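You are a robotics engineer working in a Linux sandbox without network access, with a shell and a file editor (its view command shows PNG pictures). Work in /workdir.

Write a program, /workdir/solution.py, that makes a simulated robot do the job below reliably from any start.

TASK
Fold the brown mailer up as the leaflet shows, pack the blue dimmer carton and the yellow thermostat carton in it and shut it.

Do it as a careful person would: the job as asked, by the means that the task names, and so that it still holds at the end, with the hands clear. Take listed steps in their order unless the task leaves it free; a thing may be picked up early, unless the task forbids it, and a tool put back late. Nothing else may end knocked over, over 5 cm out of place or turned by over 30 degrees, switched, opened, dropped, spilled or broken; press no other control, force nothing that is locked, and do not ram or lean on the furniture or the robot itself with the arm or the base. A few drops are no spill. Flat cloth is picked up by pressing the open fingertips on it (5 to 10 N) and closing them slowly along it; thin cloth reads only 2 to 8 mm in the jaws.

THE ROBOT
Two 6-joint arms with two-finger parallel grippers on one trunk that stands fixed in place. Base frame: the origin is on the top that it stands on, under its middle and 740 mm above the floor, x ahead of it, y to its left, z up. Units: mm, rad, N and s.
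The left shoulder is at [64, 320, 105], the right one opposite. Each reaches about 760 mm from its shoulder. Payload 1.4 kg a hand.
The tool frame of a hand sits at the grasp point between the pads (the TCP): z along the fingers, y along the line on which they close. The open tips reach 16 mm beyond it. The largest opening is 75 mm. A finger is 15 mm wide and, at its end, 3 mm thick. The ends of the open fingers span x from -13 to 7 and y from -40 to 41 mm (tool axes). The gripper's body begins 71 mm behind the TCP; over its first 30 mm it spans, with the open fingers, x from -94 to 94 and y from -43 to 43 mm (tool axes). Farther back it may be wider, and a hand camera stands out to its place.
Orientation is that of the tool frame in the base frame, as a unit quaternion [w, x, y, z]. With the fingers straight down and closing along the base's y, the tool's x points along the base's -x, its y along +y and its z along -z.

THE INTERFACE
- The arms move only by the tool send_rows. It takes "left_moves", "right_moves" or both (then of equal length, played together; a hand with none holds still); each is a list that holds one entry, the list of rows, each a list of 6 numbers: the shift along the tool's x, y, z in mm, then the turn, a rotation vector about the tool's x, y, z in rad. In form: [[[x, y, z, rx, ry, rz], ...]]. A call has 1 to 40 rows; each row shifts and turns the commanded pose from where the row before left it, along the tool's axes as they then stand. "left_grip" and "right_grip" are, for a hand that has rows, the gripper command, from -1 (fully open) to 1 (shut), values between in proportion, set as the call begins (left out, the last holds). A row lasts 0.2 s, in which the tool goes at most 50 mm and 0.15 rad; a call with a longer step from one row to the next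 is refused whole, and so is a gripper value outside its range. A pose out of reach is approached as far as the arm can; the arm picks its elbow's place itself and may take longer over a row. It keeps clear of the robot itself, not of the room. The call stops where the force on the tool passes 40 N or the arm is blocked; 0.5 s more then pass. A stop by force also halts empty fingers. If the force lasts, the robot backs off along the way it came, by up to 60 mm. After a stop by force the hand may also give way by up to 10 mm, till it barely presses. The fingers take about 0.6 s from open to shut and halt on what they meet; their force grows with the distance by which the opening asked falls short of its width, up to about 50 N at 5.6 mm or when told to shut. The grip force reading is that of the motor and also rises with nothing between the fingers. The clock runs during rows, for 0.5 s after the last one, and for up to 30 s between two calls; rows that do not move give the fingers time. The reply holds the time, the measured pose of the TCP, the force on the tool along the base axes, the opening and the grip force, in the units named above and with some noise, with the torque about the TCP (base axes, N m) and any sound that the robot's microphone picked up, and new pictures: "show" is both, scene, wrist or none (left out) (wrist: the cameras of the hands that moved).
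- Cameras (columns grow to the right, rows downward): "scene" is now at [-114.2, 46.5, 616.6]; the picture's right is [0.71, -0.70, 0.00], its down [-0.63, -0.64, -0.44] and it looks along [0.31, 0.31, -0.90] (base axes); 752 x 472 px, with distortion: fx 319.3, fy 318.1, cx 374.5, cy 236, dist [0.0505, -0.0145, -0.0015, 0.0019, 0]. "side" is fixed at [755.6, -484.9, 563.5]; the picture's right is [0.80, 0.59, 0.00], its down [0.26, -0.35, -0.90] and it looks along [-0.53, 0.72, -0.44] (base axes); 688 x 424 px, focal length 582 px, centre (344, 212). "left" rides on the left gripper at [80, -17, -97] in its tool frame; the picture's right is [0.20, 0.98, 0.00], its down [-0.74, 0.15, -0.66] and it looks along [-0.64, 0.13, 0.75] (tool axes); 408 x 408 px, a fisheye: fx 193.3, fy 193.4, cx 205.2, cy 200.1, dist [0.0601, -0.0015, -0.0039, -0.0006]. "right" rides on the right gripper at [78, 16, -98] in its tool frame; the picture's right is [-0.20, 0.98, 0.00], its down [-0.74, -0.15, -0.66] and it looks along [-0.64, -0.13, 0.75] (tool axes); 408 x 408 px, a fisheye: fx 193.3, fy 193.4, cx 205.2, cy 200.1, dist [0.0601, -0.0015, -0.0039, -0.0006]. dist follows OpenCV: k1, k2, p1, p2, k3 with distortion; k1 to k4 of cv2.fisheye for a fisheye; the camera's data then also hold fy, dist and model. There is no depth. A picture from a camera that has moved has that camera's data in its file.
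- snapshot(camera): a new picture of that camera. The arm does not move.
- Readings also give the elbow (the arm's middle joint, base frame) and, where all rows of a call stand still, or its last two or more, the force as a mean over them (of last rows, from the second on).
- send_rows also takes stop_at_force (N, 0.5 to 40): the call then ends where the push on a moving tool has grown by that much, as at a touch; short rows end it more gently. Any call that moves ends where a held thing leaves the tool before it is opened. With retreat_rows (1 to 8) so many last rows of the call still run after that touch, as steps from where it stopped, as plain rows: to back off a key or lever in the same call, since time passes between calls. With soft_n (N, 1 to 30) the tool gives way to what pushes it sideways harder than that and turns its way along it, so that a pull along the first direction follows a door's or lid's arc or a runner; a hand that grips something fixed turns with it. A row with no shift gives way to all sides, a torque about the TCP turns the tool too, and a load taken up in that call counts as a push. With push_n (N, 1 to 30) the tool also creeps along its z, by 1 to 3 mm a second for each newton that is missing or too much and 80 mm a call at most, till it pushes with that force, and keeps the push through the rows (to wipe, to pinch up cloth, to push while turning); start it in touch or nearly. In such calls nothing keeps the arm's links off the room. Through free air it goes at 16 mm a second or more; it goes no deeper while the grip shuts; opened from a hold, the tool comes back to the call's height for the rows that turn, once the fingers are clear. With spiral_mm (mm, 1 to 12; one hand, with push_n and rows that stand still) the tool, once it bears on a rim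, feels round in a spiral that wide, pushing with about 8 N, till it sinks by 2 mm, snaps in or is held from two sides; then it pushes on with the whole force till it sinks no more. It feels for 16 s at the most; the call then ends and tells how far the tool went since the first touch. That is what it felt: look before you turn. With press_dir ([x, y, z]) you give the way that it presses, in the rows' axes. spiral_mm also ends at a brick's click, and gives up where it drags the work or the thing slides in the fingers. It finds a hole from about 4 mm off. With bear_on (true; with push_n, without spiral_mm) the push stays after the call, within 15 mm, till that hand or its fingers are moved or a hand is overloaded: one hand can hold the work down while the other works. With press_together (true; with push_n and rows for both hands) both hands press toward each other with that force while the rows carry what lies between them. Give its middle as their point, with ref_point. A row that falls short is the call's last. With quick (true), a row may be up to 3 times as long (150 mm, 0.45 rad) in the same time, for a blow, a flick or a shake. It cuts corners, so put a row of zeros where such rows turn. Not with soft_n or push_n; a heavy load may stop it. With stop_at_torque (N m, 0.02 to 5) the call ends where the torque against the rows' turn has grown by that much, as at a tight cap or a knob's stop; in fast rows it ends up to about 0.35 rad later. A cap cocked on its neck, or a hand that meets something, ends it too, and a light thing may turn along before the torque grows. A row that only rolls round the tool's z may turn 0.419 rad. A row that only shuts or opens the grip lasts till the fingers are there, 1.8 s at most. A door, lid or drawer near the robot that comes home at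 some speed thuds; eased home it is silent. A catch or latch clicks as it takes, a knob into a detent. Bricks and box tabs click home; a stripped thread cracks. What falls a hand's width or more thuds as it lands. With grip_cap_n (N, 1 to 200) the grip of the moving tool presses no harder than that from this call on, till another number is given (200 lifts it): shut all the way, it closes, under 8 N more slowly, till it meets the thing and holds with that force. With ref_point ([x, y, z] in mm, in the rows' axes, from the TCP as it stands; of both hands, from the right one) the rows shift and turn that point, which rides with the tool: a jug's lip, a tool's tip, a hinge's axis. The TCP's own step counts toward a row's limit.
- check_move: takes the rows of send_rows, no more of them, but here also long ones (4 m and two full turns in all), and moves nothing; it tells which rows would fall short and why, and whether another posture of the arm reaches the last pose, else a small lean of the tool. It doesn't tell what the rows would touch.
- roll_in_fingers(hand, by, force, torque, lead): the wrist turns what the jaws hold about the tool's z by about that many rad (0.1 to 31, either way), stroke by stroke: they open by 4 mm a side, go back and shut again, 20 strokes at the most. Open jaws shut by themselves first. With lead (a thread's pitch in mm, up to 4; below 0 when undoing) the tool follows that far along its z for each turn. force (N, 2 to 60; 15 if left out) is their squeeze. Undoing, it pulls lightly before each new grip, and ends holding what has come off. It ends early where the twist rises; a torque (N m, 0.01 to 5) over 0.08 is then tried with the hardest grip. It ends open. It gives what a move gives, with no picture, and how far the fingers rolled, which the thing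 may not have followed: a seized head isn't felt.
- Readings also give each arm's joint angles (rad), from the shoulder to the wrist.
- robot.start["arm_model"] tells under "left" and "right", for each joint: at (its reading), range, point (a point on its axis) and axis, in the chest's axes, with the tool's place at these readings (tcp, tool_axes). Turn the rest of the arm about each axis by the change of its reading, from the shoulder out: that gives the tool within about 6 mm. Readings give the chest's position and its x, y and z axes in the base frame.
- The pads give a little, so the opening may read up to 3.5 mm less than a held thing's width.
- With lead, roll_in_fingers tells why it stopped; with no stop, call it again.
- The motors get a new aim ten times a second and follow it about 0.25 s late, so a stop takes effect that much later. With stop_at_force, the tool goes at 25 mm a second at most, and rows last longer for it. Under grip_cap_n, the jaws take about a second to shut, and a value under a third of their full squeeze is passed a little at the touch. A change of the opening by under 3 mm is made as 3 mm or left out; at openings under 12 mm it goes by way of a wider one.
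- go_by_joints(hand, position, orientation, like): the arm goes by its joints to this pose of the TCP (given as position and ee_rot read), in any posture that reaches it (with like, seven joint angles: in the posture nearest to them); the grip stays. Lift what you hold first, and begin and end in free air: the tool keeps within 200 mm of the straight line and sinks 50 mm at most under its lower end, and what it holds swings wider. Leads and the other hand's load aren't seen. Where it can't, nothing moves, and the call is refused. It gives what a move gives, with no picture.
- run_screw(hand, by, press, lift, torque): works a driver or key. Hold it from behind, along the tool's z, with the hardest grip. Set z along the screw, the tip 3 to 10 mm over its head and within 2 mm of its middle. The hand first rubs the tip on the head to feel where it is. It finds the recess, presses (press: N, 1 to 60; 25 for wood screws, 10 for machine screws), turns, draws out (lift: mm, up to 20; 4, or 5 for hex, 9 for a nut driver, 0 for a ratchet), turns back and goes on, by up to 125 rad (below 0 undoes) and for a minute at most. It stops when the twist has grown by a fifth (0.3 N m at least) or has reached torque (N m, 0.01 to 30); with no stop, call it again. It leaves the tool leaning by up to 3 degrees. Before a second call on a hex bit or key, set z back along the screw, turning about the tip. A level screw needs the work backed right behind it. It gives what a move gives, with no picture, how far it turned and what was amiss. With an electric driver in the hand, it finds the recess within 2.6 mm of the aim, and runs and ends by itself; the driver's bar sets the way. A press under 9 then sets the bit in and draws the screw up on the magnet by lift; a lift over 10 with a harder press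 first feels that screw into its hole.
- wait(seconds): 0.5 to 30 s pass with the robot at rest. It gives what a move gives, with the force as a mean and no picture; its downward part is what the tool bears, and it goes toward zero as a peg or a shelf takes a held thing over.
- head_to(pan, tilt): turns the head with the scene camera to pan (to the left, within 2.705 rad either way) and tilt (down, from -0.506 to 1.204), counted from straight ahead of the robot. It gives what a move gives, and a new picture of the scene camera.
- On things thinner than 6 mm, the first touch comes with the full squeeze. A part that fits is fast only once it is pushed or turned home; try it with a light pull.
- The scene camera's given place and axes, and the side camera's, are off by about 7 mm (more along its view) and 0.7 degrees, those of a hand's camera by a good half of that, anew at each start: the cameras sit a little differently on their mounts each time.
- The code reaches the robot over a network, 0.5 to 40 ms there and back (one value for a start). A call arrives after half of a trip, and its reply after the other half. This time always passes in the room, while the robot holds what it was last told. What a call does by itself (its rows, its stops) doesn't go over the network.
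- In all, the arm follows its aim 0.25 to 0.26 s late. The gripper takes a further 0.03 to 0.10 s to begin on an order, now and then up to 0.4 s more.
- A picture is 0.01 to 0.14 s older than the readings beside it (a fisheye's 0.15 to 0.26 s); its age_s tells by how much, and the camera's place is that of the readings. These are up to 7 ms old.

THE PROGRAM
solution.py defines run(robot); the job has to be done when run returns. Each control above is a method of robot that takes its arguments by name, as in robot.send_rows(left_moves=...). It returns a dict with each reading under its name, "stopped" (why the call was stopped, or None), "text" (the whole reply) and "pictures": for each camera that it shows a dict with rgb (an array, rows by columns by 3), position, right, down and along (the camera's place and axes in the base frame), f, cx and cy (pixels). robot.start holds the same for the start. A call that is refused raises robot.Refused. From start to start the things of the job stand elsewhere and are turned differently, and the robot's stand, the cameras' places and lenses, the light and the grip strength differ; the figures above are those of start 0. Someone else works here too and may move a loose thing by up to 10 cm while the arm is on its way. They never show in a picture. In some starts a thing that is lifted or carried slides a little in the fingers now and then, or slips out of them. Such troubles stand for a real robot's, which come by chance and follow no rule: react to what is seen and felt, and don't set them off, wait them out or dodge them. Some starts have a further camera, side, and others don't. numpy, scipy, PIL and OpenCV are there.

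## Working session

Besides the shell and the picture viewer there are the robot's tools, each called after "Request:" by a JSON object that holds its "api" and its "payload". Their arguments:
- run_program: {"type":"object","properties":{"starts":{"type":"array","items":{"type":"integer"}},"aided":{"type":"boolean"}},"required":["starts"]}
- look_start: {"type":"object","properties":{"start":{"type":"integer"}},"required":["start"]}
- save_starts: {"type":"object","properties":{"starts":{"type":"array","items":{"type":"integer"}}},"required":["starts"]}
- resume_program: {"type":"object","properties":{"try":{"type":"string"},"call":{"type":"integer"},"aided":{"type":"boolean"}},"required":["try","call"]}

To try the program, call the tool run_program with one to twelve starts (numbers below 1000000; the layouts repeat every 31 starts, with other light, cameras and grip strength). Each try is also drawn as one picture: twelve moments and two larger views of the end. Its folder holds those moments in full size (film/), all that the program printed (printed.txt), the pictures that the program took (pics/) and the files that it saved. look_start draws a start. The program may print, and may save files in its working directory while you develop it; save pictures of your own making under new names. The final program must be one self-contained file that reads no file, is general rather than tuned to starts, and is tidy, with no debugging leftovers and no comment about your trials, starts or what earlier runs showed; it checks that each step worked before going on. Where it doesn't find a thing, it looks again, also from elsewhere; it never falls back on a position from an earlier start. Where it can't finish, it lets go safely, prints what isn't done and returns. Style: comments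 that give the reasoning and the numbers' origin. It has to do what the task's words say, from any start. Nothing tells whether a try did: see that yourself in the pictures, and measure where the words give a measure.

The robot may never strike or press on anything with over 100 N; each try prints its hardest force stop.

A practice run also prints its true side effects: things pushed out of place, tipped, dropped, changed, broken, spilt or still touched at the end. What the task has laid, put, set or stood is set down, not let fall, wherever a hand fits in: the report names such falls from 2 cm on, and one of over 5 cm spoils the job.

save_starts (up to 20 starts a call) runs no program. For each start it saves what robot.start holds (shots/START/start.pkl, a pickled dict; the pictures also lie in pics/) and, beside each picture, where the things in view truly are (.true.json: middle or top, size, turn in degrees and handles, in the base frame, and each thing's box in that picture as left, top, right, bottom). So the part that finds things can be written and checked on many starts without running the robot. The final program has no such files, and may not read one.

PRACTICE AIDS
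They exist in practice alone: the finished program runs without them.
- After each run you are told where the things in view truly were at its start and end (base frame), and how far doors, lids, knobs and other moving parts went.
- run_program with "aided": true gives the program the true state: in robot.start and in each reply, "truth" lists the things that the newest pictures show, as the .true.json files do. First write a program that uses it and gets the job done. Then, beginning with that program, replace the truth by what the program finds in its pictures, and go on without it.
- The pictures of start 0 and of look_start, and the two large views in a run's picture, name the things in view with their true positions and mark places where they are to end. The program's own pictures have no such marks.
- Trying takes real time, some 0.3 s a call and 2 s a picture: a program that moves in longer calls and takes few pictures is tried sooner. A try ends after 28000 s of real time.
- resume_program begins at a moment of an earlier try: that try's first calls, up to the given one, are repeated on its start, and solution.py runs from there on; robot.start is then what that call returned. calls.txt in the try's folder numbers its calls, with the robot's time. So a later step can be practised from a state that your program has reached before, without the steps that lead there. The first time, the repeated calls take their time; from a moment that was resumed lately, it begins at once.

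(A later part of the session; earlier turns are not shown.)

```bash
cd /workdir; cat src/j_job.py
```

```text
# ------------------------------------------------------------------ the job

# The mailer's poses that leave the joints most room: lid to one side while the walls are raised, then away from the robot.
SIDEWAYS = (vec(285, -15, 196 * RAD), vec(285, 15, -16 * RAD))
FACING = (vec(295, 0, -90 * RAD),)
PARKS = ((230, 400), (200, 470), (330, 450), (120, 520), (300, 330))      # ahead and aside
HEAD = vec(-100, 0, 617)
EASY = .3                                # strain that is not worth moving the mailer for


def apart(a, b):
    """How much two poses of the mailer differ, on the scale of strain: 200 mm or 60 degrees count as one."""
    return np.linalg.norm(a[:2] - b[:2]) / 200 + abs(wrap(a[2] - b[2])) / (60 * RAD)


class Step:
    """A part of the job: how it is done, how to tell that it is, and where. Its place has to suit all `trials`."""

    def __init__(self, name, act, done, places=FACING, trials=None, needed=True):
        self.name, self.act, self.done, self.places, self.trials, self.needed = name, act, done, places, trials or [act], needed
        self.tried_at = []

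    def is_open(self, mailer):
        return not self.done(mailer) and (self.needed or len(self.tried_at) < 2)

    def dislike(self, pose):
        """How far a pose is from the ideal; a place where the step has failed more than once counts as farther."""
        failures = sum(np.exp(-(apart(pose, tried) / .25) ** 2) for tried in self.tried_at)
        return min(apart(pose, ideal) for ideal in self.places) / 2 + .4 * max(failures - 1, 0)


class Job:
    def __init__(self, robot):
        self.body = Body(robot)
        self.survey = Survey(self.body)
        self.cartons = [Carton('blue', 'dimmer', (50, 75, 22), 27), Carton('yellow', 'thermostat', (42, 62, 18), -35)]
        self.mailer = self.room = self.obstacles = None
        self.left_to_do = ['find the mailer']

    # -- looking

    def know(self, mailer):
        self.mailer = mailer
        around = [self.room] + [carton for carton in self.cartons if not (carton.packed or carton.lies_in(mailer) or self.holder(carton))]
        self.body.things = around + [mailer]
        self.obstacles = cKDTree(as_balls(around)[:, :3])

    def holder(self, carton):
        return next((arm for arm in self.body.arms if arm.load is carton), None)

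    def others(self):
        """What else may look like card."""
        return self.room.patches

    def park(self, arms, showing, choice=0):
        """Take arms aside, to where they hide least of some points from the head; a later choice takes them elsewhere."""
        things, rays = as_balls(self.body.things), showing - HEAD
        rays /= np.linalg.norm(rays, axis=1)[:, None]
        for arm in sorted(arms, key=lambda arm: -arm.pose()[0][2]):           # the upper hand is the freer one
            options = []
            for k, place in enumerate(PARKS):
                pose = parked(arm, *place)
                balls = arm.balls(arm.nearest(pose)[0], 75)
                to = balls[:, :3] - HEAD
                hidden = (rays @ to.T > np.sqrt((to ** 2).sum(1) - balls[:, 3] ** 2)).any(1).mean()
                options.append((hidden + max(0, 1 - gap_between(balls, things) / 30) + .01 * k, pose))
            options.sort(key=lambda option: option[0])
            pose = options[min(choice, len(options) - 1)][1]
            if np.linalg.norm(arm.aim()[0] - pose[0]) > 10:
                self.body.travel(arm, pose, None if arm.load else 75)

    def look(self, before=None):
        """See where and how the mailer stands, beginning from what is expected, and from what it was `before`."""
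        guesses, found = [self.mailer], []
        for choice in range(3):
            try:
                self.park(self.body.arms, self.mailer.cloud(), choice)
            except Trouble as trouble:
                self.recover(trouble)
            view = self.body.head_view()
            if before or any(self.mailer.angles.values()):
                mailer, sighting = see_mailer(view, guesses, self.others())
            else:                                                        # nothing has been folded yet
                mailer, sighting = follow_mailer(view, find_blank([view]) or self.mailer, self.others())
            doubt, shown = sighting.doubt(mailer)
            found.append((doubt + max(0, .6 - shown), mailer))
            self.body.seen(mailer, doubt, shown)
            if found[-1][0] < .03:
                break
            guesses = [mailer, before or self.mailer]
        doubt, mailer = min(found, key=lambda pair: pair[0])
        if doubt > .15:
            raise Trouble('the mailer cannot be made out')
        self.know(mailer)

    def glance(self):
        """A picture past the arms, and the mailer where it lies in it; None if too little of it shows."""
        view = self.body.head_view()
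        mailer, sighting = follow_mailer(view, self.mailer, self.others())
        doubt, shown = sighting.doubt(mailer)
        self.body.seen(mailer, doubt, shown)
        return view, mailer if doubt < .05 and shown > .35 else None

    def check_unmoved(self):
        """The hands follow a small shift of the mailer. After a larger one (20 mm or 6 degrees) they have to begin anew."""
        mailer = self.glance()[1]
        if mailer:
            before, self.mailer.pose = self.mailer.pose, mailer.pose
            if apart(before, mailer.pose) > .1:
                raise Trouble('the mailer has been moved')

    def look_round(self):
        """Find the blank and what stands round it. The arms hide a part, so the head looks again once they are aside."""
        def views():
            return [self.body.head_view(pan) for pan in (1, -1, 0)]

        first = views()
        blank = find_blank(first) or find_blank([self.body.head_view(pan) for pan in (1.8, .5, -.5, -1.8)])
        if not blank:
            raise Trouble('the mailer is nowhere to be seen')
        self.room = Room(first, [blank])
        self.know(blank)
        self.calibrate(range(3))
        for view in first:
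            view.R, view.t = remounted(view.given, self.body.head_shift)
        second = views()
        self.room = Room(first + second, [follow_mailer(first[-1], blank, ())[0], self.mailer])
        for carton in self.cartons:
            any(carton.find(view, self.room.area(), self.room, self.mailer) for view in second + first)
        self.know(self.mailer)

    def calibrate(self, numbers):
        """Picture the blank with both hands, and with the head before and after, to be sure that it has lain still."""
        for _ in range(3):
            self.park(self.body.arms, self.mailer.cloud())
            self.know(self.glance()[1] or self.mailer)
            shots = {arm: [] for arm in self.body.arms}
            for arm in self.body.arms:
                for number in numbers:
                    pose = survey_pose(arm, self.mailer, number)
                    if self.strain([lambda body, _: body.travel(arm, pose, 75)], 1, lying=False) < 1:
                        self.body.travel(arm, pose, 75)
                        shots[arm].append((self.body.hand_view(arm), arm.joints()))
                self.park([arm], self.mailer.cloud())
            view, mailer = self.glance()
            if mailer and apart(mailer.pose, self.mailer.pose) < .02:
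                self.mailer.pose = self.survey.enter(mailer.pose, view, shots)
                self.body.surveyed(self.survey)
                if min(map(self.survey.count, self.body.arms)) >= 2 * len(self.survey.poses):
                    return
                numbers = [number + len(numbers) for number in numbers]
            elif not mailer:
                self.look()
        if min(map(self.survey.count, self.body.arms)) < 2:
            raise Trouble('the hands\' cameras cannot make out the blank')

    # -- finding the mailer a place

    def strain(self, acts, limit, pose=None, lying=True):
        """Rehearse acts with the mailer at a pose; gives infinity once the strain passes the limit."""
        mailer, rehearsal = self.mailer.copy(), Rehearsal(self.body, self.room, self.obstacles, limit)
        mailer.pose = mailer.pose if pose is None else pose
        try:
            for act in acts:
                if lying:
                    rehearsal.lay(mailer)
                act(rehearsal, mailer)
        except Trouble:
            return np.inf
        return max(rehearsal.strain, EASY)

    def best_place(self, step, limit):
        """The mailer's pose for a step that costs least in strain and in distance from the ideal, if under the limit."""
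        grid = np.mgrid[-90:61:15, -240:241:20, -40:41:10].reshape(3, -1).T * (1, 1, RAD)
        turns = [abs(wrap(ideal[2] - self.mailer.pose[2])) / 40 for ideal in step.places]
        options = [(step.dislike(ideal + off) + turn - min(turns), ideal + off) for ideal, turn in zip(step.places, turns) for off in grid]
        best = None
        for distance, pose in sorted(options, key=lambda option: option[0]):
            if distance + EASY >= limit:
                break
            cost = distance + self.strain(step.trials, limit - distance, pose)
            if cost < limit:
                best, limit = pose, cost
        return best, limit

    def way_to(self, goal):
        """Poses that lead the mailer to a goal, by a detour if else it would sweep things or tip off the table."""
        start, shape = self.mailer.pose, within(self.mailer.pose, self.mailer.cloud())

        def cost(corners):
            total = 0
            for a, b in zip([start] + corners, corners):
                count = int(apart(a, b) * 8) + 1
                for cloud in (placed(between(a, b, u), shape) for u in np.arange(1, count + 1) / count):
                    near = 30 - min(self.obstacles.query(cloud, distance_upper_bound=30)[0].min(), 30)
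                    total += (1 + (near / 8) ** 2 + (max(0, 35 - self.room.support([cloud.mean(0)])) / 8) ** 2) * apart(a, b) / count
            return total

        straight = cost([goal])
        if straight > 1.5 * apart(start, goal) + .3:
            vias = [between(start, goal, u) + (dx, dy, 0) for u in (0, .5, 1) for dx in (-60, 0, 60) for dy in (-120, -60, 0, 60, 120)]
            via = min(vias, key=lambda via: cost([via, goal]))
            if cost([via, goal]) < .8 * straight:
                return [via, goal]
        return [goal]

    def slide(self, goal, failures):
        """One stroke of both hands toward a pose. They slip a little, so it aims a little farther; after a failure, less far."""
        start, angles = self.mailer.pose, self.mailer.angles
        points = [p for p in PRESS_POINTS if (p[1] < 0 or angles['back'] < 15) and (p[1] > -59 or angles['front'] < 15)]
        for u in (1.15, .7, .5, .35, .25, .15)[failures:]:
            for paths in islice(plan_strokes(self.body, self.room, points, start, between(start, goal, u)), 30):
                if self.strain([partial(stroke, paths=paths)], .6, lying=False) < np.inf:
                    self.body.last_look = self.check_unmoved
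                    stroke(self.body, self.mailer, paths)
                    self.mailer.pose = between(start, goal, u * .8)
                    mailer = self.glance()[1]
                    return self.know(mailer) if mailer else self.look()
        raise Trouble('the hands cannot slide the blank')

    def carry(self, corners):
        """Take the mailer along a way, or as much of it as one hand can do."""
        corners = [self.mailer.pose] + corners
        way = [between(a, b, u) for a, b in zip(corners, corners[1:]) for u in np.linspace(0, 1, int(apart(a, b) * 5) + 2)[1:]]
        for count in (len(way), len(way) // 2 + 1, len(way) // 4 + 1):
            acts = [partial(carry, way=way[:count], arm=arm, side=side, x=x)
                    for arm in self.body.arms if not arm.load for side in (arm.side, -arm.side) for x in (45, 0, -45)]
            strains = [self.strain([act], 1.2, lying=False) for act in acts]
            if min(strains) < np.inf:
                return self.perform(acts[np.argmin(strains)])
        raise Trouble('no hand can move the box')

    def place(self, step):
        """Move the mailer till it lies well for a step."""
        def cost():
            return self.strain(step.trials, 1.7) + step.dislike(self.mailer.pose)

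        if len(self.mailer.locked) == 2 and self.mailer.angles['lid'] > 22:         # a lowered lid leaves no wall to take it by
            return
        margin = .15 if self.mailer.angles['front'] > 50 else .25        # carrying is exact, sliding is not
        goal, least = self.best_place(step, min(cost() - margin, 2.5))
        self.body.planned(step, cost(), goal, least)
        failures = 0
        for moves in range(9 if goal is not None else 0):
            try:
                way = self.way_to(goal)
                self.carry(way) if self.mailer.angles['front'] > 50 else self.slide(way[0], failures)
            except Trouble as trouble:
                failures += 1
                self.recover(trouble)
                self.look()
            if cost() < least + margin + .03 * moves or failures > 3:
                break
            if apart(self.mailer.pose, goal) < .1:                       # it is there, but its flaps stand otherwise than was thought
                goal, least = self.best_place(step, min(cost() - margin, 2.5))
                if goal is None:
                    break
        if cost() == np.inf:
            raise Trouble(f'there is no room to {step.name}')

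    # -- doing

    def recover(self, trouble):
        """Let go of the mailer and back off, the upper hand first: the lower one keeps it from springing away."""
        print(trouble)
        self.body.last_look = None
        for arm in sorted(self.body.arms, key=lambda arm: -arm.pose()[0][2]):
            if arm.load and not self.body.holds(arm, arm.load.size[0] - 6):
                arm.load = None
            point, R = arm.pose()
            if point[2] < 100 or gap_between(arm.balls(), as_balls([self.mailer])) < 5:
                with suppress(Trouble):
                    self.body.move({arm: (point, R)}, rest=3)
                    if not arm.load:
                        self.body.move({arm: (point, R)}, rest=2, grip={arm: min(arm.opening + 20, 75)}, grip_cap_n=200)
                with suppress(Trouble):
                    self.body.move({arm: (point - 55 * R[:, 2] + 10 * UP, R)}, step=15)

    def perform(self, act):
        before, self.body.last_look = self.mailer.copy(), self.check_unmoved
        try:
            act(self.body, self.mailer)
        except Trouble as trouble:
            self.recover(trouble)
        self.body.last_look = None
        self.look(before)

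    def find_carton(self, carton):
        pan = 0 if carton.pose is None else np.arctan2(carton.pose[1], carton.pose[0] - HEAD[0])
        for choice, pans in enumerate(([pan], [pan, 1, -1], [0, 1.8, -1.8])):
            self.park(self.body.arms, carton.cloud() if carton.pose is not None else self.mailer.cloud(), choice)
            if any(carton.find(self.body.head_view(pan), self.room.area(), self.room, self.mailer) for pan in pans):
                return self.know(self.mailer)
        raise Trouble(f'the {carton.name} is nowhere to be seen')

    def fetch(self, carton):
        """Pick a carton up. The hand's own camera has the last word on where it lies."""
        self.find_carton(carton)
        for _ in range(3):
            hand = choose_grasp(self.body, carton)
            arm, expected = hand.arm, carton.pose
            hand.reach(vec(0, 0, 92 if carton.foot == 3 else 62), carton.grasp, min(carton.size[0] + 26, 75))
            around = placed(expected, [(130 * cosd(a), 130 * sind(a), 20) for a in range(0, 360, 45)])
            if not carton.find(self.body.hand_view(arm), around, self.room, self.mailer):
                self.find_carton(carton)
                continue
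            carton.pose[2] = expected[2] + wrap(2 * (carton.pose[2] - expected[2])) / 2
            self.body.carton_seen(carton, expected)
            if apart(carton.pose, expected) < .3:
                return take_carton(hand, carton)
        raise Trouble(f'the {carton.name} is not where it was seen')

    def pack(self, carton, body, mailer):
        arm = self.holder(carton)
        if not arm:
            body.last_look = None
            self.fetch(carton)
            arm, body.last_look = self.holder(carton), self.check_unmoved
        self.know(mailer)
        hand, berth = Hand(body, arm, mailer, 1), vec(carton.berth, 3, 3)
        hand.reach(berth + vec(0, -9, 95), PACKING, None)
        if not body.holds(arm, carton.size[0] - 6):
            raise Trouble(f'the {carton.name} has slipped out')
        set_down(hand, berth, PACKING)
        carton.pose = np.r_[placed(mailer.pose, berth)[:2], mailer.pose[2]]
        self.find_carton(carton)
        carton.packed = carton.lies_in(mailer)

    def stages(self):
        """The leaflet's steps. Within a stage, one that has come undone is done again."""
        def past(angle, *names):
            return lambda mailer: all(mailer.angles[name] > angle for name in names)

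        def creased(side):
            return lambda mailer: sum(mailer.angles[name] for name in side_creases(side)[2:]) > 72

        def ears_in(side):                                               # once the side wall is creased, it hides them
            return lambda mailer: past(55, *side_creases(side)[:2])(mailer) or creased(side)(mailer)

        def over_box(body, mailer):
            for arm in body.arms:
                body.lay(mailer)
                Hand(body, arm, mailer, 1).reach(vec(0, -6, 98), PACKING)

        def floor_lifted(body, mailer):
            for angle in (12, 25, 39) if mailer.angles['back'] < 28 else ():
                body.lay(mailer.copy({'floor': angle, 'back': angle}))

        yield [Step('raise the back wall', raise_back_wall, past(62, 'back'), SIDEWAYS, [floor_lifted, raise_back_wall, raise_front_wall]),
               Step('raise the front wall', raise_front_wall, past(62, 'front'), SIDEWAYS),
               Step('press the front wall home', raise_front_wall, past(78, 'front'), SIDEWAYS, needed=False)]
        # The side that has less room comes first: creased, it is shorter.
        sides = sorted((1, -1), key=lambda side: self.obstacles.query(vec(295, -200 * side, 0))[0])
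        word = {1: 'right', -1: 'left'}
        yield ([Step(f'fold the {word[s]} ears in', partial(fold_ears, side=s), ears_in(s)) for s in sides]
               + [Step(f'crease the {word[s]} side wall', partial(crease_side, side=s), creased(s)) for s in sides]
               + [Step('right the long walls', partial(right_walls, side=sides[1]), past(77, 'front', 'back'), needed=False)]
               + [Step(f'roll the {word[s]} side wall over', partial(roll_side, side=s), lambda mailer, s=s: s in mailer.locked) for s in sides])
        yield [Step(f'pack the {carton.name}', partial(self.pack, carton), lambda _, carton=carton: carton.packed, trials=[over_box])
               for carton in self.cartons]
        yield [Step('fold the wings and the tuck', fold_lid_flaps, past(75, 'wing+', 'wing-'))]
        # Left to itself the lid springs back to under 55 degrees; only a tuck that is inside the front wall holds it lower.
        yield [Step('lower the lid', lower_lid, past(22, 'lid'), trials=[lower_lid, tuck_in, press_shut]),
               Step('tuck the lid in', tuck_in, past(57, 'lid')), Step('press the lid shut', press_shut, past(84, 'lid'))]

    def do(self):
        self.look_round()
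        self.place(next(self.stages())[0])
        self.calibrate(range(3, 6))
        self.work()

    def work(self):
        stages = list(self.stages())
        for k, stage in enumerate(stages):
            while step := next((step for step in stage if step.is_open(self.mailer)), None):
                self.left_to_do = [step.name for step in stage if step.needed and step.is_open(self.mailer)]
                self.left_to_do += [step.name for later in stages[k + 1:] for step in later if step.needed]
                if len(step.tried_at) == 5:
                    raise Trouble(f'could not {step.name}')
                self.place(step)
                step.tried_at.append(self.mailer.pose)
                self.body.begin(step)
                self.perform(step.act)

    def give_up(self, trouble):
        """Put back what is held and take the hands away."""
        self.recover(trouble)
        for arm in self.body.arms:
            with suppress(Trouble):
                if arm.load:
                    hand = Hand(self.body, arm, arm.load, 1)
                    hand.reach(90 * UP, arm.load.grasp, None)
                    set_down(hand, arm.load.foot * UP, arm.load.grasp)
                if self.mailer:
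                    self.park([arm], self.mailer.cloud())
        print('Not done:', '; '.join(self.left_to_do))


def run(robot):
    job = Job(robot)
    try:
        job.do()
        print('The mailer is folded, packed and shut.')
    except Trouble as trouble:
        job.give_up(trouble)
```

```bash
cd /workdir; cat src/i_lid.py
```

```text
# ------------------------------------------------------------------ the lid

def on_lid(panel, x, y, z=MID, wing=0, **angles):
    """A point of the flat blank, and the turn of its panel, once the box stands and the lid's creases are at `angles`."""
    R, t = panel_frames({'back': 89, 'wing+': wing, **angles})[panel]
    return R @ vec(x, y, z) + t, R


def from_the_side(slant):
    """Tool axes, on the flat blank, of jaws that come in along X; by `slant` they point toward the box."""
    return rot_z(slant * RAD) @ vec([0, 0, -1], [-1, 0, 0], [0, 1, 0])


def together(hands, *waypoints, opening=None, **options):
    """Take both hands through the same waypoints, mirrored; a list gives each hand its own."""
    if opening is not None:
        options['grip'] = {hand.arm: opening for hand in hands}
    hands[0].body.move({hand.arm: [hand.pose(*(w[k] if isinstance(w, list) else w)) for w in waypoints]
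                        for k, hand in enumerate(hands)}, **options)


def on_wing(wing, x=104):
    point, R = on_lid('wing+', x, 178 + (x - 104) * .33, wing=wing)
    return point, R @ from_the_side(18)


def take_wing(hand):
    angle = min(hand.mailer.angles['wing' + SIGN[hand.side]], 60)
    hand.reach(*on_wing(angle, 165), 55)
    hand.go(on_wing(angle), step=15)
    hand.grip(*on_wing(angle), 'wing')


def crease_tuck(hand):
    """Twist the tuck over from the side. It is left half open: only its spring against the front wall keeps the lid shut."""
    def gripped(angle, x=54):
        point, R = on_lid('tuck', x, 263, tuck=angle)
        return point, R @ from_the_side(2)

    hand.reach(*gripped(0, 102), 60)
    hand.go(gripped(0), step=15)
    hand.grip(*gripped(0), 'tuck')
    hand.go(*((*gripped(a), -3 * UP) for a in np.linspace(0, 108, 5)), step=10, rest=SET)
    hand.body.note('twisted')
    hand.go(*(gripped(a) for a in (85, 65)), step=10)
    hand.go(gripped(65), opening=36, rest=2)
    hand.go(gripped(65, 100))
    hand.mailer.angles['tuck'] = 65


def fold_wings(hands, flat):
    """Fold each wing flat on to the lid, from where it springs back to square. The other hand holds the box."""
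    def astride(x, ahead, push=0):
        point, R = on_lid('lid', x, 178, MID + ahead)
        return point, R @ from_the_side(12), vec(-push, 0, -1)

    body = hands[0].body
    for hand in sorted(hands, key=lambda hand: hand in flat):
        if hand in flat:
            hand.go(*((*on_wing(a), -1.5 * UP) for a in (30, 60, 85, 110, 85, 58)), step=12)
            hand.go(on_wing(56), opening=30, rest=2)
            hand.go(on_wing(56, 160), (vec(150, 10, 135), on_wing(25)[1]), astride(140, 5)[:2], step=18, rest=0)
        else:
            hand.reach(*astride(140, 5)[:2], 50)
        body.note('released')
        for x, ahead, opening, push in ((110, 5, 50, 0), (85, 5, 50, 3), (65, 5, 50, 4), (50, 8, 36, 4), (45, 6, 20, 2), (45, 1.5, 0, 0)):
            hand.go(astride(x, ahead, push), opening=opening, step=8, rest=2)
        body.note('pinched')
    body.wait(5)
    together(hands, astride(45, 8), opening=36, rest=2)
    together(hands, astride(70, 5), astride(125, 5), step=12)
    body.note('wings done')
    hands[0].mailer.angles.update({'wing+': 95, 'wing-': 95})


def fold_lid_flaps(body, mailer):
    hands = [hand_at(body, mailer, side) for side in (1, -1)]
    flat = [hand for hand in hands if mailer.angles['wing' + SIGN[hand.side]] < 75]
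    for hand in flat[::-1]:
        if hand is hands[0] and mailer.angles['tuck'] < 35:
            crease_tuck(hand)
        take_wing(hand)
    fold_wings(hands, flat)


def lower_lid(body, mailer):
    """Break the lid's crease, which takes the wings inside the walls. The fingers' straight edge lies across the lid's
    corner and slides on it, so that the push is too steep to shift the box."""
    hand, across = hand_at(body, mailer, 1), (62, 140, -40, 0)

    def on_corner(lid, above=0):
        R = tool(*across[:3])
        return on_lid('lid', 20, 236.2, 0, lid=lid)[0] + (15 + lid / 4) * R[:, 2] - 6 * R[:, 0] + above * UP, across

    hand.reach(*on_corner(0, 25))
    hand.go(*((*on_corner(lid), vec(0, -.4, -1) * force) for lid, force in ((3, 3), (15, 5), (26, 5), (36, 4), (46, 3))), step=8)
    hand.body.note('lid 46')
    hand.go((*on_corner(54), vec(0, 0, -2)), step=8, rest=SET)
    hand.body.note('lid 54')
    hand.go(on_corner(45, 10), on_corner(33, 30), step=10)
    mailer.angles['lid'] = 34


def tuck_in(body, mailer):
    """Straddle the corner of lid and tuck. The front finger bends the tuck till it clears the front wall, the rear one
    brings the lid down. The box is too light to bend the tuck against, so the other hand stands behind it."""
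    def wedge(lid, tuck, radius, push=0, above=0):
        front, rear = on_lid('tuck', 5, 236.2 + radius, 0, lid=lid, tuck=tuck)[0], on_lid('lid', 5, 201, 0, lid=lid)[0]
        R = rot([np.arctan2(*(rear - front)[:0:-1]), 0, 0]) @ tool(45, 180, 0)
        return ((front + rear) / 2 - 6 * R[:, 0] - above * R[:, 2], R, vec(0, push, 0)), np.linalg.norm(front - rear)

    hand, stop = (hand_at(body, mailer, side) for side in (1, -1))
    behind, leaning = vec(15, 64, 46), rot([-20 * RAD, 0, 0]) @ tool(50, 180, 0)
    stop.reach(behind + vec(20, 25, 25), leaning)
    stop.go((behind, leaning), step=10)
    lid, tuck = mailer.angles['lid'], mailer.angles['tuck']
    (point, R, _), width = wedge(lid, tuck, 44, above=30)
    hand.reach(point, R, width)
    hand.go(wedge(lid, tuck, 44)[0], wedge(lid + 5, tuck + 3, 44, .5)[0], step=8)
    hand.body.note('seated')
    for lid, tuck, radius, push in ((42, 82, 43, 1.5), (47, 100, 41, 2.5), (52, 117, 39, 3), (61, 117, 37, 3), (70, 113, 34, 2.5),
                                    (75, 112, 31, 2)):
        waypoint, width = wedge(max(lid, mailer.angles['lid'] + 5), tuck, radius, push)
        together((hand, stop), [waypoint, (behind, leaning, vec(0, -push, 0))], grip={hand.arm: width}, step=6, rest=2)
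        hand.body.note(f'wedge {lid} {tuck} {hand.miss(*waypoint[:2])}')
    body.wait(4)
    together((hand, stop), [wedge(75, 112, 31, above=2)[0], (behind + vec(0, 5, 0), leaning)], grip={hand.arm: 54}, step=8)
    hand.body.note('let go')
    together((hand, stop), [wedge(73, 113, 34, above=60)[0], (behind + vec(60, 25, 60), leaning)], step=12)
    mailer.angles.update(lid=68, tuck=106)


def press_shut(body, mailer):
    """Press the lid home and hold it till its crease has set."""
    hand, upright = hand_at(body, mailer, 1), (10, 160, -60, 0)

    def on_top(lid, force=0, above=0):
        return on_lid('lid', 5, 215, -2, lid=lid)[0] + above * UP, upright, -force * UP

    lid = mailer.angles['lid']
    hand.reach(*on_top(lid, above=25)[:2])
    hand.go(on_top(lid), on_top(82, 6), on_top(90, 12), step=6, rest=SET)
    hand.body.note('pressed')
    hand.go(on_top(90), on_top(90, above=10), step=3, rest=0)
    hand.go(on_top(90, above=55))
    mailer.angles.update(lid=90, tuck=91)
```

```bash
cd /workdir; cat src/a_geom.py src/b4_room.py
```

```text
import re
from contextlib import contextmanager, suppress
from functools import partial
from itertools import islice, product

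import cv2
import numpy as np
from scipy.ndimage import map_coordinates
from scipy.optimize import least_squares, minimize
from scipy.spatial import cKDTree
from scipy.spatial.distance import cdist

RAD = np.pi / 180
UP = np.array([0., 0., 1.])


class Trouble(Exception):
    """A step could not be done; the text says which."""


# ------------------------------------------------------------------ geometry

def vec(*a):
    return np.array(a, float)


def unit(v):
    return np.asarray(v, float) / np.linalg.norm(v)


def rot(w):
    return cv2.Rodrigues(np.array(w, float))[0]


def rot_z(a):
    return rot([0, 0, a])


def rotvec(R):
    v = vec(R[2, 1] - R[1, 2], R[0, 2] - R[2, 0], R[1, 0] - R[0, 1]) / 2
    s, c = np.linalg.norm(v), (np.trace(R) - 1) / 2
    if c < -.9:
        return cv2.Rodrigues(R)[0][:, 0]
    return v * (np.arctan2(s, c) / s if s > 1e-9 else 1)


def from_quat(q):
    v = np.array(q[1:], float)
    return rot(unit(v) * 2 * np.arctan2(np.linalg.norm(v), q[0]))


def to_quat(R):
    turn = rotvec(R)
    angle = np.linalg.norm(turn)
    return np.r_[np.cos(angle / 2), turn / 2 * np.sinc(angle / 2 / np.pi)]


def wrap(a):
    return (a + np.pi) % (2 * np.pi) - np.pi


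def sind(a):
    return np.sin(np.asarray(a) * RAD)


def cosd(a):
    return np.cos(np.asarray(a) * RAD)


def tool(tilt, toward, camera):
    """Tool axes: the fingers lean by `tilt` from straight down so that their tips lead in the
    direction `toward`; the camera side (tool x) faces `camera`. All three are in degrees."""
    upright = rot_z(camera * RAD) @ np.diag([1., -1., -1.])
    return rot(vec(sind(toward), -cosd(toward), 0) * tilt * RAD) @ upright


# ------------------------------------------------------------------ the arms' kinematics
# Link lengths and ranges are those of robot.start["arm_model"]. The wrist axes are such that
# the inverse has a closed form, so every row can be checked before it is sent.

JOINT_LOW = vec(-2.583, -1.536, .035, -1.536, -1.536, -2.059)
JOINT_HIGH = vec(3.019, 2.059, 3.054, 1.536, 1.536, 2.059)
JOINT_STIFFNESS = vec(80, 80, 80, 10, 10, 10) * 1e3      # N mm per rad, from sag under known pushes
WRIST_TO_TCP = vec(44, 0, 166.3)
TIP = vec(0, 0, 16)                      # middle of the fingertips, in tool axes


def forward(q, shoulder):
    a, b, c = np.cumsum(q[1:4])
    r = 20 + 264 * np.sin(a) + 245 * np.sin(b) - 60 * np.cos(b) + 74 * np.sin(c)
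    z = 264 * np.cos(a) + 245 * np.cos(b) + 60 * np.sin(b) + 74 * np.cos(c)
    R = rot_z(q[0]) @ rot([0, c, 0]) @ rot([q[4], 0, 0]) @ rot_z(q[5])
    return shoulder + vec(r * np.cos(q[0]), r * np.sin(q[0]), z) + R @ WRIST_TO_TCP, R


def inverse(p, R, shoulder):
    """Joint angles for a TCP pose, and how far the arm is from being stretched out (100 mm as one)."""
    w = p - R @ WRIST_TO_TCP - shoulder
    q1 = np.arctan2(w[1], w[0])
    m = rot_z(-q1) @ R
    c = np.arctan2(m[0, 2], m[2, 2]) % (2 * np.pi)
    r, z = np.hypot(w[0], w[1]) - 20 - 74 * np.sin(c), w[2] - 74 * np.cos(c)
    fore, d = np.hypot(245, 60), np.hypot(r, z)
    e = np.arccos(np.clip((d * d - 264 ** 2 - fore ** 2) / (2 * 264 * fore), -1, 1))
    a = np.arctan2(r, z) - np.arctan2(fore * np.sin(e), 264 + fore * np.cos(e))
    q3 = e + np.arctan2(60, 245)
    q = vec(q1, a, q3, c - a - q3, -np.arcsin(np.clip(m[1, 2], -1, 1)), np.arctan2(m[1, 0], m[1, 1]))
    return q, (510 - d) / 100


def to_segment(points, a, b):
    u = np.clip(((points - a) * (b - a)).sum(-1) / ((b - a) ** 2).sum(-1), 0, 1)
    return np.linalg.norm(points - a - u[..., None] * (b - a), axis=-1)


# Balls round the hand's camera, rack ends, fingertips and wrist (tool axes, radius); their sizes and
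# those of the robot's foot, upper arm and mast are fitted to what check_move refuses.
HAND_BALLS = vec([88, 0, -108, 28], [17, 0, -112, 20], [-79, 50, -72, 15], [-79, -50, -72, 15], [0, 35, -15, 24],
                 [0, -35, -15, 24], [-60, 0, -157, 40])


def body_gap(q, shoulder):
    """How far (mm) the hand is from its own arm, the other arm's foot and the head's mast, and its camera from its arm's plate."""
    p, R = forward(q, shoulder)
    balls, out = HAND_BALLS[:, :3] @ R.T + p, vec(np.cos(q[0]), np.sin(q[0]), 0)
    pivot, (x, y, z) = shoulder + 20 * out, shoulder
    elbow = pivot + 264 * (np.sin(q[1]) * out + np.cos(q[1]) * UP)
    rods = vec((x, y, 0, *pivot, 58), (*pivot, *elbow, 45), (x, -y, 0, x, -y, z, 58), (25, 0, 0, -181, 0, 612, 50),
               (x, y - 115, 0, x, y + 115, 0, 48))
    gaps = to_segment(balls[:, None], rods[:, :3], rods[:, 3:6]) - HAND_BALLS[:, 3:] - rods[:, 6]
    return min(gaps[:, :4].min(), gaps[0, 4])


def arm_balls(q, shoulder, opening):
    """Balls (x, y, z, radius) that wrap the whole arm: fingers, the plate that they run on, motor, camera, links."""
    p, R = forward(q, shoulder)
    w, camera = opening / 2, -17 * np.sign(shoulder[1])
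    half = vec([0, w + 1, 9, 7], [-7, w + 3, -8, 12], [-14, w + 5, -32, 18], [-10, w + 8, -56, 18], [-48, w + 5, -50, 16],
               [-80, 33, -82, 18], [-44, 33, -84, 18], [-8, 33, -84, 18], [-78, 10, -72, 18])
    hand = np.vstack([np.stack([half, half * [1, -1, 1, 1]], 1).reshape(-1, 4), [-44, 0, -120, 32], [-44, 0, -162, 34],
                      [10, camera * .4, -118, 12], [35, camera * .6, -114, 12], [60, camera * .8, -110, 12],
                      [86, camera, -104, 17]])
    out = vec(np.cos(q[0]), np.sin(q[0]), 0)
    upper, fore, last = (np.sin(a) * out + np.cos(a) * UP for a in np.cumsum(q[1:4]))
    wrist = p - R @ WRIST_TO_TCP
    links = [wrist - 74 * last - u * fore for u in np.linspace(0, 245, 8)] + [wrist + 58 * np.cross(last, np.cross(UP, out))]
    links += [shoulder + 20 * out + u * upper for u in np.linspace(0, 264, 7)]
    links.append(links[-1] - 45 * fore)                                # the forearm's housing stands out behind the elbow
    return np.vstack([np.c_[hand[:, :3] @ R.T + p, hand[:, 3]], np.c_[links, np.repeat([36, 45], [8, 9])]])


def gap_between(a, b):
    return (cdist(a[:, :3], b[:, :3]) - a[:, 3:] - b[:, 3]).min()


# ------------------------------------------------------------------ cameras

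def tints(colour):
    """log(R/G) and log(G/B), which hardly change with the light's strength or with shade."""
    logs = np.log(colour + 6)
    return logs[..., 0] - logs[..., 1], logs[..., 1] - logs[..., 2]


TOP_TINT = vec(-.19, .13)                # of the green top in neutral light; card is then at (0.18, 0.26)


def balanced(colour):
    """A picture without its colour cast, which is judged by the commonest green in it."""
    pixels = colour[::4, ::4][colour[::4, ::4, 1] > 60]
    red, yellow = tints(pixels)
    red, yellow = red[yellow - red > .2], yellow[yellow - red > .2]      # grey stays under that in any cast
    counts = np.histogram2d(red, yellow, 40, [(-.5, -.1), (-.1, .3)])[0]
    peak = np.unravel_index(cv2.GaussianBlur(counts, (0, 0), 2).argmax(), counts.shape) * vec(.01, .01) + (-.495, -.095)
    top = np.hypot(red - peak[0], yellow - peak[1]) < .06
    if top.sum() < 300:
        return colour
    cast = vec(np.median(red[top]), np.median(yellow[top])) - TOP_TINT
    return np.maximum((colour + 6) * np.exp([-cast[0], 0, cast[1]]) - 6, 0).astype(np.float32)


class View:
    """A picture with its lens, the best known place of its camera, and balls round the arms as they then stood."""

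    def __init__(self, picture, balls=()):
        self.balls = balls
        self.fisheye = picture.get('model') == 'fisheye'
        self.dist = picture.get('dist', [0] * 5)
        self.focal = vec(picture['f'], picture.get('fy', picture['f']))
        self.centre = vec(picture['cx'], picture['cy'])
        u, _, v = np.linalg.svd(np.array([picture[k] for k in ('right', 'down', 'along')]).T)
        self.R, self.t = self.given = u @ v, np.array(picture['position'], float)
        self.smooth = balanced(cv2.GaussianBlur(picture['rgb'].astype(np.float32), (0, 0), .7))

    def project(self, points, shift=None):
        """Pixels of points; far outside the picture for those that the lens cannot see."""
        R, t = (self.R, self.t) if shift is None else self.shifted(shift)
        c, d = (np.asarray(points, float) - t) @ R, self.dist
        if self.fisheye:
            r = np.hypot(c[..., 0], c[..., 1]) + 1e-9
            angle = np.arctan2(r, c[..., 2])
            a2 = angle * angle
            k = angle * (1 + a2 * (d[0] + a2 * (d[1] + a2 * (d[2] + a2 * d[3])))) / r
            x, y, seen = c[..., 0] * k, c[..., 1] * k, angle < 1.3
        else:
            z = np.maximum(c[..., 2], 1e-3)
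            x, y = c[..., 0] / z, c[..., 1] / z
            r2 = x * x + y * y
            k, seen = 1 + r2 * (d[0] + r2 * (d[1] + r2 * d[4])), r2 < 2.6
            x, y = (x * k + 2 * d[2] * x * y + d[3] * (r2 + 2 * x * x),
                    y * k + d[2] * (r2 + 2 * y * y) + 2 * d[3] * x * y)
        return np.where(seen[..., None], np.stack([x, y], -1) * self.focal + self.centre, -1e4)

    def shifted(self, shift):
        """The camera's pose after a small move: three mm, then three turns as mm at 200 mm."""
        return rot(shift[3:] / 200) @ self.R, self.t + shift[:3]

    def move(self, shift):
        self.R, self.t = self.shifted(shift)

    def jacobian(self, points, normals):
        """How far the points' pixels go along `normals` for each part of a small camera move."""
        uv = self.project(points)
        return np.array([((self.project(points, e) - uv) * normals).sum(1) for e in np.eye(6) * .01]).T / .01

    def across(self, points, tangents, outward):
        """Pixels of edge points and the edge's normals in the picture, pointing outward."""
        uv = self.project(points)
        along = self.project(points + tangents) - uv
        n = np.c_[along[:, 1], -along[:, 0]]
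        n /= np.linalg.norm(n, axis=1)[:, None] + 1e-9
        return uv, n * np.sign(((self.project(points + outward) - uv) * n).sum(1))[:, None]


def remounted(given, shift):
    """A camera's pose when it sits off on its mount by a small move in its own axes."""
    R, t = given
    return R @ rot(shift[3:] / 200), t + R @ shift[:3]


def sample(image, uv, outside=0.):
    return map_coordinates(image, [uv[..., 1], uv[..., 0]], order=1, cval=outside)


def profiles(image, uv, normals, reach, outside=0.):
    """The image across each edge point, at every half pixel up to `reach`."""
    s = np.arange(-reach, reach + .01, .5)
    return s, sample(image, uv[:, None] + normals[:, None] * s[:, None], outside)


def peaks(s, strength, least):
    """Where each profile's edge strength peaks (the centroid of the peak), and whether it does."""
    k, top = strength.argmax(1), strength.max(1)
    w = np.clip(strength - top[:, None] / 2, 0, None) * (abs(np.arange(len(s)) - k[:, None]) < 4)
    return (w * s).sum(1) / (w.sum(1) + 1e-9), (top > least) & (k > 0) & (k < len(s) - 1)



# ------------------------------------------------------------------ the table and what else stands on it

MAST = np.c_[np.linspace((25, 0, 0), (-181, 0, 612), 24), np.full(24, 32)]                 # as balls
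FEET = vec((25, 0, 0, 48), *((60, y + dy, 0, 55) for y in (-300, 300) for dy in (-70, 0, 70)))   # the mast's and the arms' plates
POSTS = np.vstack([MAST[:6], [(60, y, z, 45) for y in (-300, 300) for z in (20, 60, 100)]])   # flat card passes under them
WORK = vec(300, 0, 0)                    # where both hands can work on the box


def patches(mask, least):
    """The connected parts of a mask that have at least so many cells."""
    _, labels, stats, _ = cv2.connectedComponentsWithStats(np.uint8(mask))
    return [labels == k for k in np.argsort(-stats[1:, 4]) + 1 if stats[k, 4] >= least]


def columns(points, heights):
    return np.array([(x, y, z) for x, y, _ in points for z in heights]).reshape(-1, 3)


class Room:
    """The table's outline, the low things on it (the board) and the tall ones (the leaflet), from the head's pictures."""

    def __init__(self, views, blanks):
        plans = [Plan(view, vec([-500, -950, 0], [-500, 950, 0], [850, -950, 0], [850, 950, 0]), 0, 7) for view in views]
        plan, green = plans[0], np.any([p.green & p.seen for p in plans], 0)
        green = np.any(patches(green, 150), 0)
        if not green.any():
            raise Trouble('the table cannot be seen')
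        self.outline = cv2.boxPoints(cv2.minAreaRect(np.float32(plan.points[green][:, :2])))

        open_to = [p.seen & ~p.behind(view.balls) for p, view in zip(plans, views)]
        things = np.any(open_to, 0) & ~green & ~plan.grown(np.any([plan.draw(blank.pose, {}) for blank in blanks], 0), 7)
        things &= ~plan.grown(~plan.covered(self.area()), 14)
        coloured = np.any([free & ((p.warmth > .3) | p.blue) for p, free in zip(plans, open_to)], 0)
        low = plan.filled(~plan.filled(~(things & coloured), 7), 14)
        tall = np.any([things & False] + patches(~plan.filled(~(things & ~low), 21), 300), 0)
        self.patches = [plan.points[patch] for patch in patches(low, 20)]
        points = [columns(patch[::2], (5,)) for patch in self.patches]
        # There is no depth, so the leaflet is taken to fill all that it hides. Its stand is 260 mm high and leans back by 30 degrees.
        for rim in cv2.findContours(np.uint8(tall), cv2.RETR_EXTERNAL, cv2.CHAIN_APPROX_NONE)[0]:
            foot = plan.place(rim[::3, 0])
            points += [foot + z * (UP + .5 * unit(foot.mean(0))) for z in range(0, 271, 30)]
        # A wall may stand past any edge of the table, but for a long one that the robot works at, or one that its mast leans out over.
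        for a, b in zip(self.area(), np.roll(self.area(), 1, 0)):
            long = np.linalg.norm(b - a) > cv2.arcLength(self.outline, True) / 4
            if (to_segment(np.array([WORK, -100 * unit(WORK)]), a, b) > (220 * long, 80)).all():
                out = unit((a + b)[:2] / 2 - self.outline.mean(0))
                points.append(columns(np.linspace(a, b, int(np.linalg.norm(b - a) / 40)) + vec(*out, 0) * 15, range(0, 481, 40)))
        points = np.vstack(points)
        self.points = points[np.hypot(points[:, 0] - 150, abs(points[:, 1]) - 200) < 700]

    def cloud(self):
        return self.points

    def area(self):
        return np.pad(self.outline, ((0, 0), (0, 1)))

    def support(self, points):
        """How far (mm) the least of the points lies within the table's edge."""
        return min(cv2.pointPolygonTest(self.outline, (float(x), float(y)), True) for x, y, _ in points)

    def on_board(self, point):
        return any(cv2.pointPolygonTest(cv2.convexHull(np.float32(patch[:, :2])), tuple(map(float, point[:2])), True) > 0
                   for patch in self.patches)


def find_blank(views):
    """The flat blank, from the picture that shows it best."""
    found = []
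    for view in views:
        blank = Mailer((200, 0, 0))
        Sighting(view, blank.cloud(), 420, 6).shift(blank, range(0, 360, 4))
        sighting = Sighting(view, blank.cloud(), 50, 2)
        sighting.refine(blank, {}, (4, 3, 2, 1.5))
        doubt, shown = sighting.doubt(blank)
        found.append((shown - 5 * doubt, blank))
    score, blank = max(found, key=lambda pair: pair[0])
    return blank if score > .4 else None


class Carton:
    """A carton: its size as it lies (across, along, high), its pose with Y along it, and the height that it lies at."""

    def __init__(self, colour, name, size, berth):
        self.colour, self.name, self.berth = colour, f'{colour} {name} carton', berth
        self.flat = self.size = vec(*size)
        self.pose, self.foot, self.grasp, self.packed = None, 0, None, False

    def cloud(self):
        box = np.mgrid[-.5:.5:4j, -.5:.5:5j, 0:1:2j].reshape(3, -1).T
        return np.zeros((0, 3)) if self.pose is None else placed(self.pose, box * self.size + self.foot * UP)

    def lies_in(self, mailer):
        return self.pose is not None and (abs(within(mailer.pose, self.pose * (1, 1, 0))[:2]) < (68, 36)).all()

    def find(self, view, area, room, mailer):
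        """Look for the carton within an area, and tell whether it was found."""
        front_wall = placed(mailer.pose, [on_panel(mailer.angles, 'front', x, y) for x, y in PANELS['front'][3]])
        plan = Plan(view, area, 0, 4, 20)
        for patch in patches(plan.filled(getattr(plan, self.colour), 12) & plan.covered(area), 35)[:3]:
            middle = plan.points[patch].mean(0)
            near = Plan(view, [middle], 90, 1, 20)
            # The print is white, and in places runs nearly from edge to edge.
            mask = near.covered(*(near.points[part] for part in patches(near.filled(getattr(near, self.colour), 8), 300)[:1]))
            known = near.seen & (mask | ~(near.behind(view.balls) | near.covered(front_wall)))
            foot = 3 if (abs(within(mailer.pose, middle)[:2]) < (93, 59)).all() else 8 * room.on_board(middle)
            fits = []
            for size in (self.flat, self.flat[::-1]):             # it may have been knocked on to its side
                corners = np.mgrid[-.5:.5:2j, -.5:.5:2j, 0:1:2j].reshape(3, -1).T * size + foot * UP

                def wrong(x):
                    drawn = near.covered(placed((x[0], x[1], x[2] / 40), corners))
                    return ((drawn != mask) & known).sum() / drawn.sum() + .25 * (drawn & ~known).sum() / drawn.sum()

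                x = min((vec(*middle[:2], yaw * 40) for yaw in np.arange(0, np.pi, .2)), key=wrong)
                fit = minimize(wrong, x, method='Nelder-Mead', options={'initial_simplex': x + np.eye(4, 3) * 8, 'xatol': .3})
                fits.append((fit.fun + .06 * len(fits), fit.x / (1, 1, 40), size))
            misfit, pose, size = min(fits, key=lambda fit: fit[0])
            if misfit < .3:
                self.pose, self.size, self.foot = pose, size, foot
                return True
        return False
```

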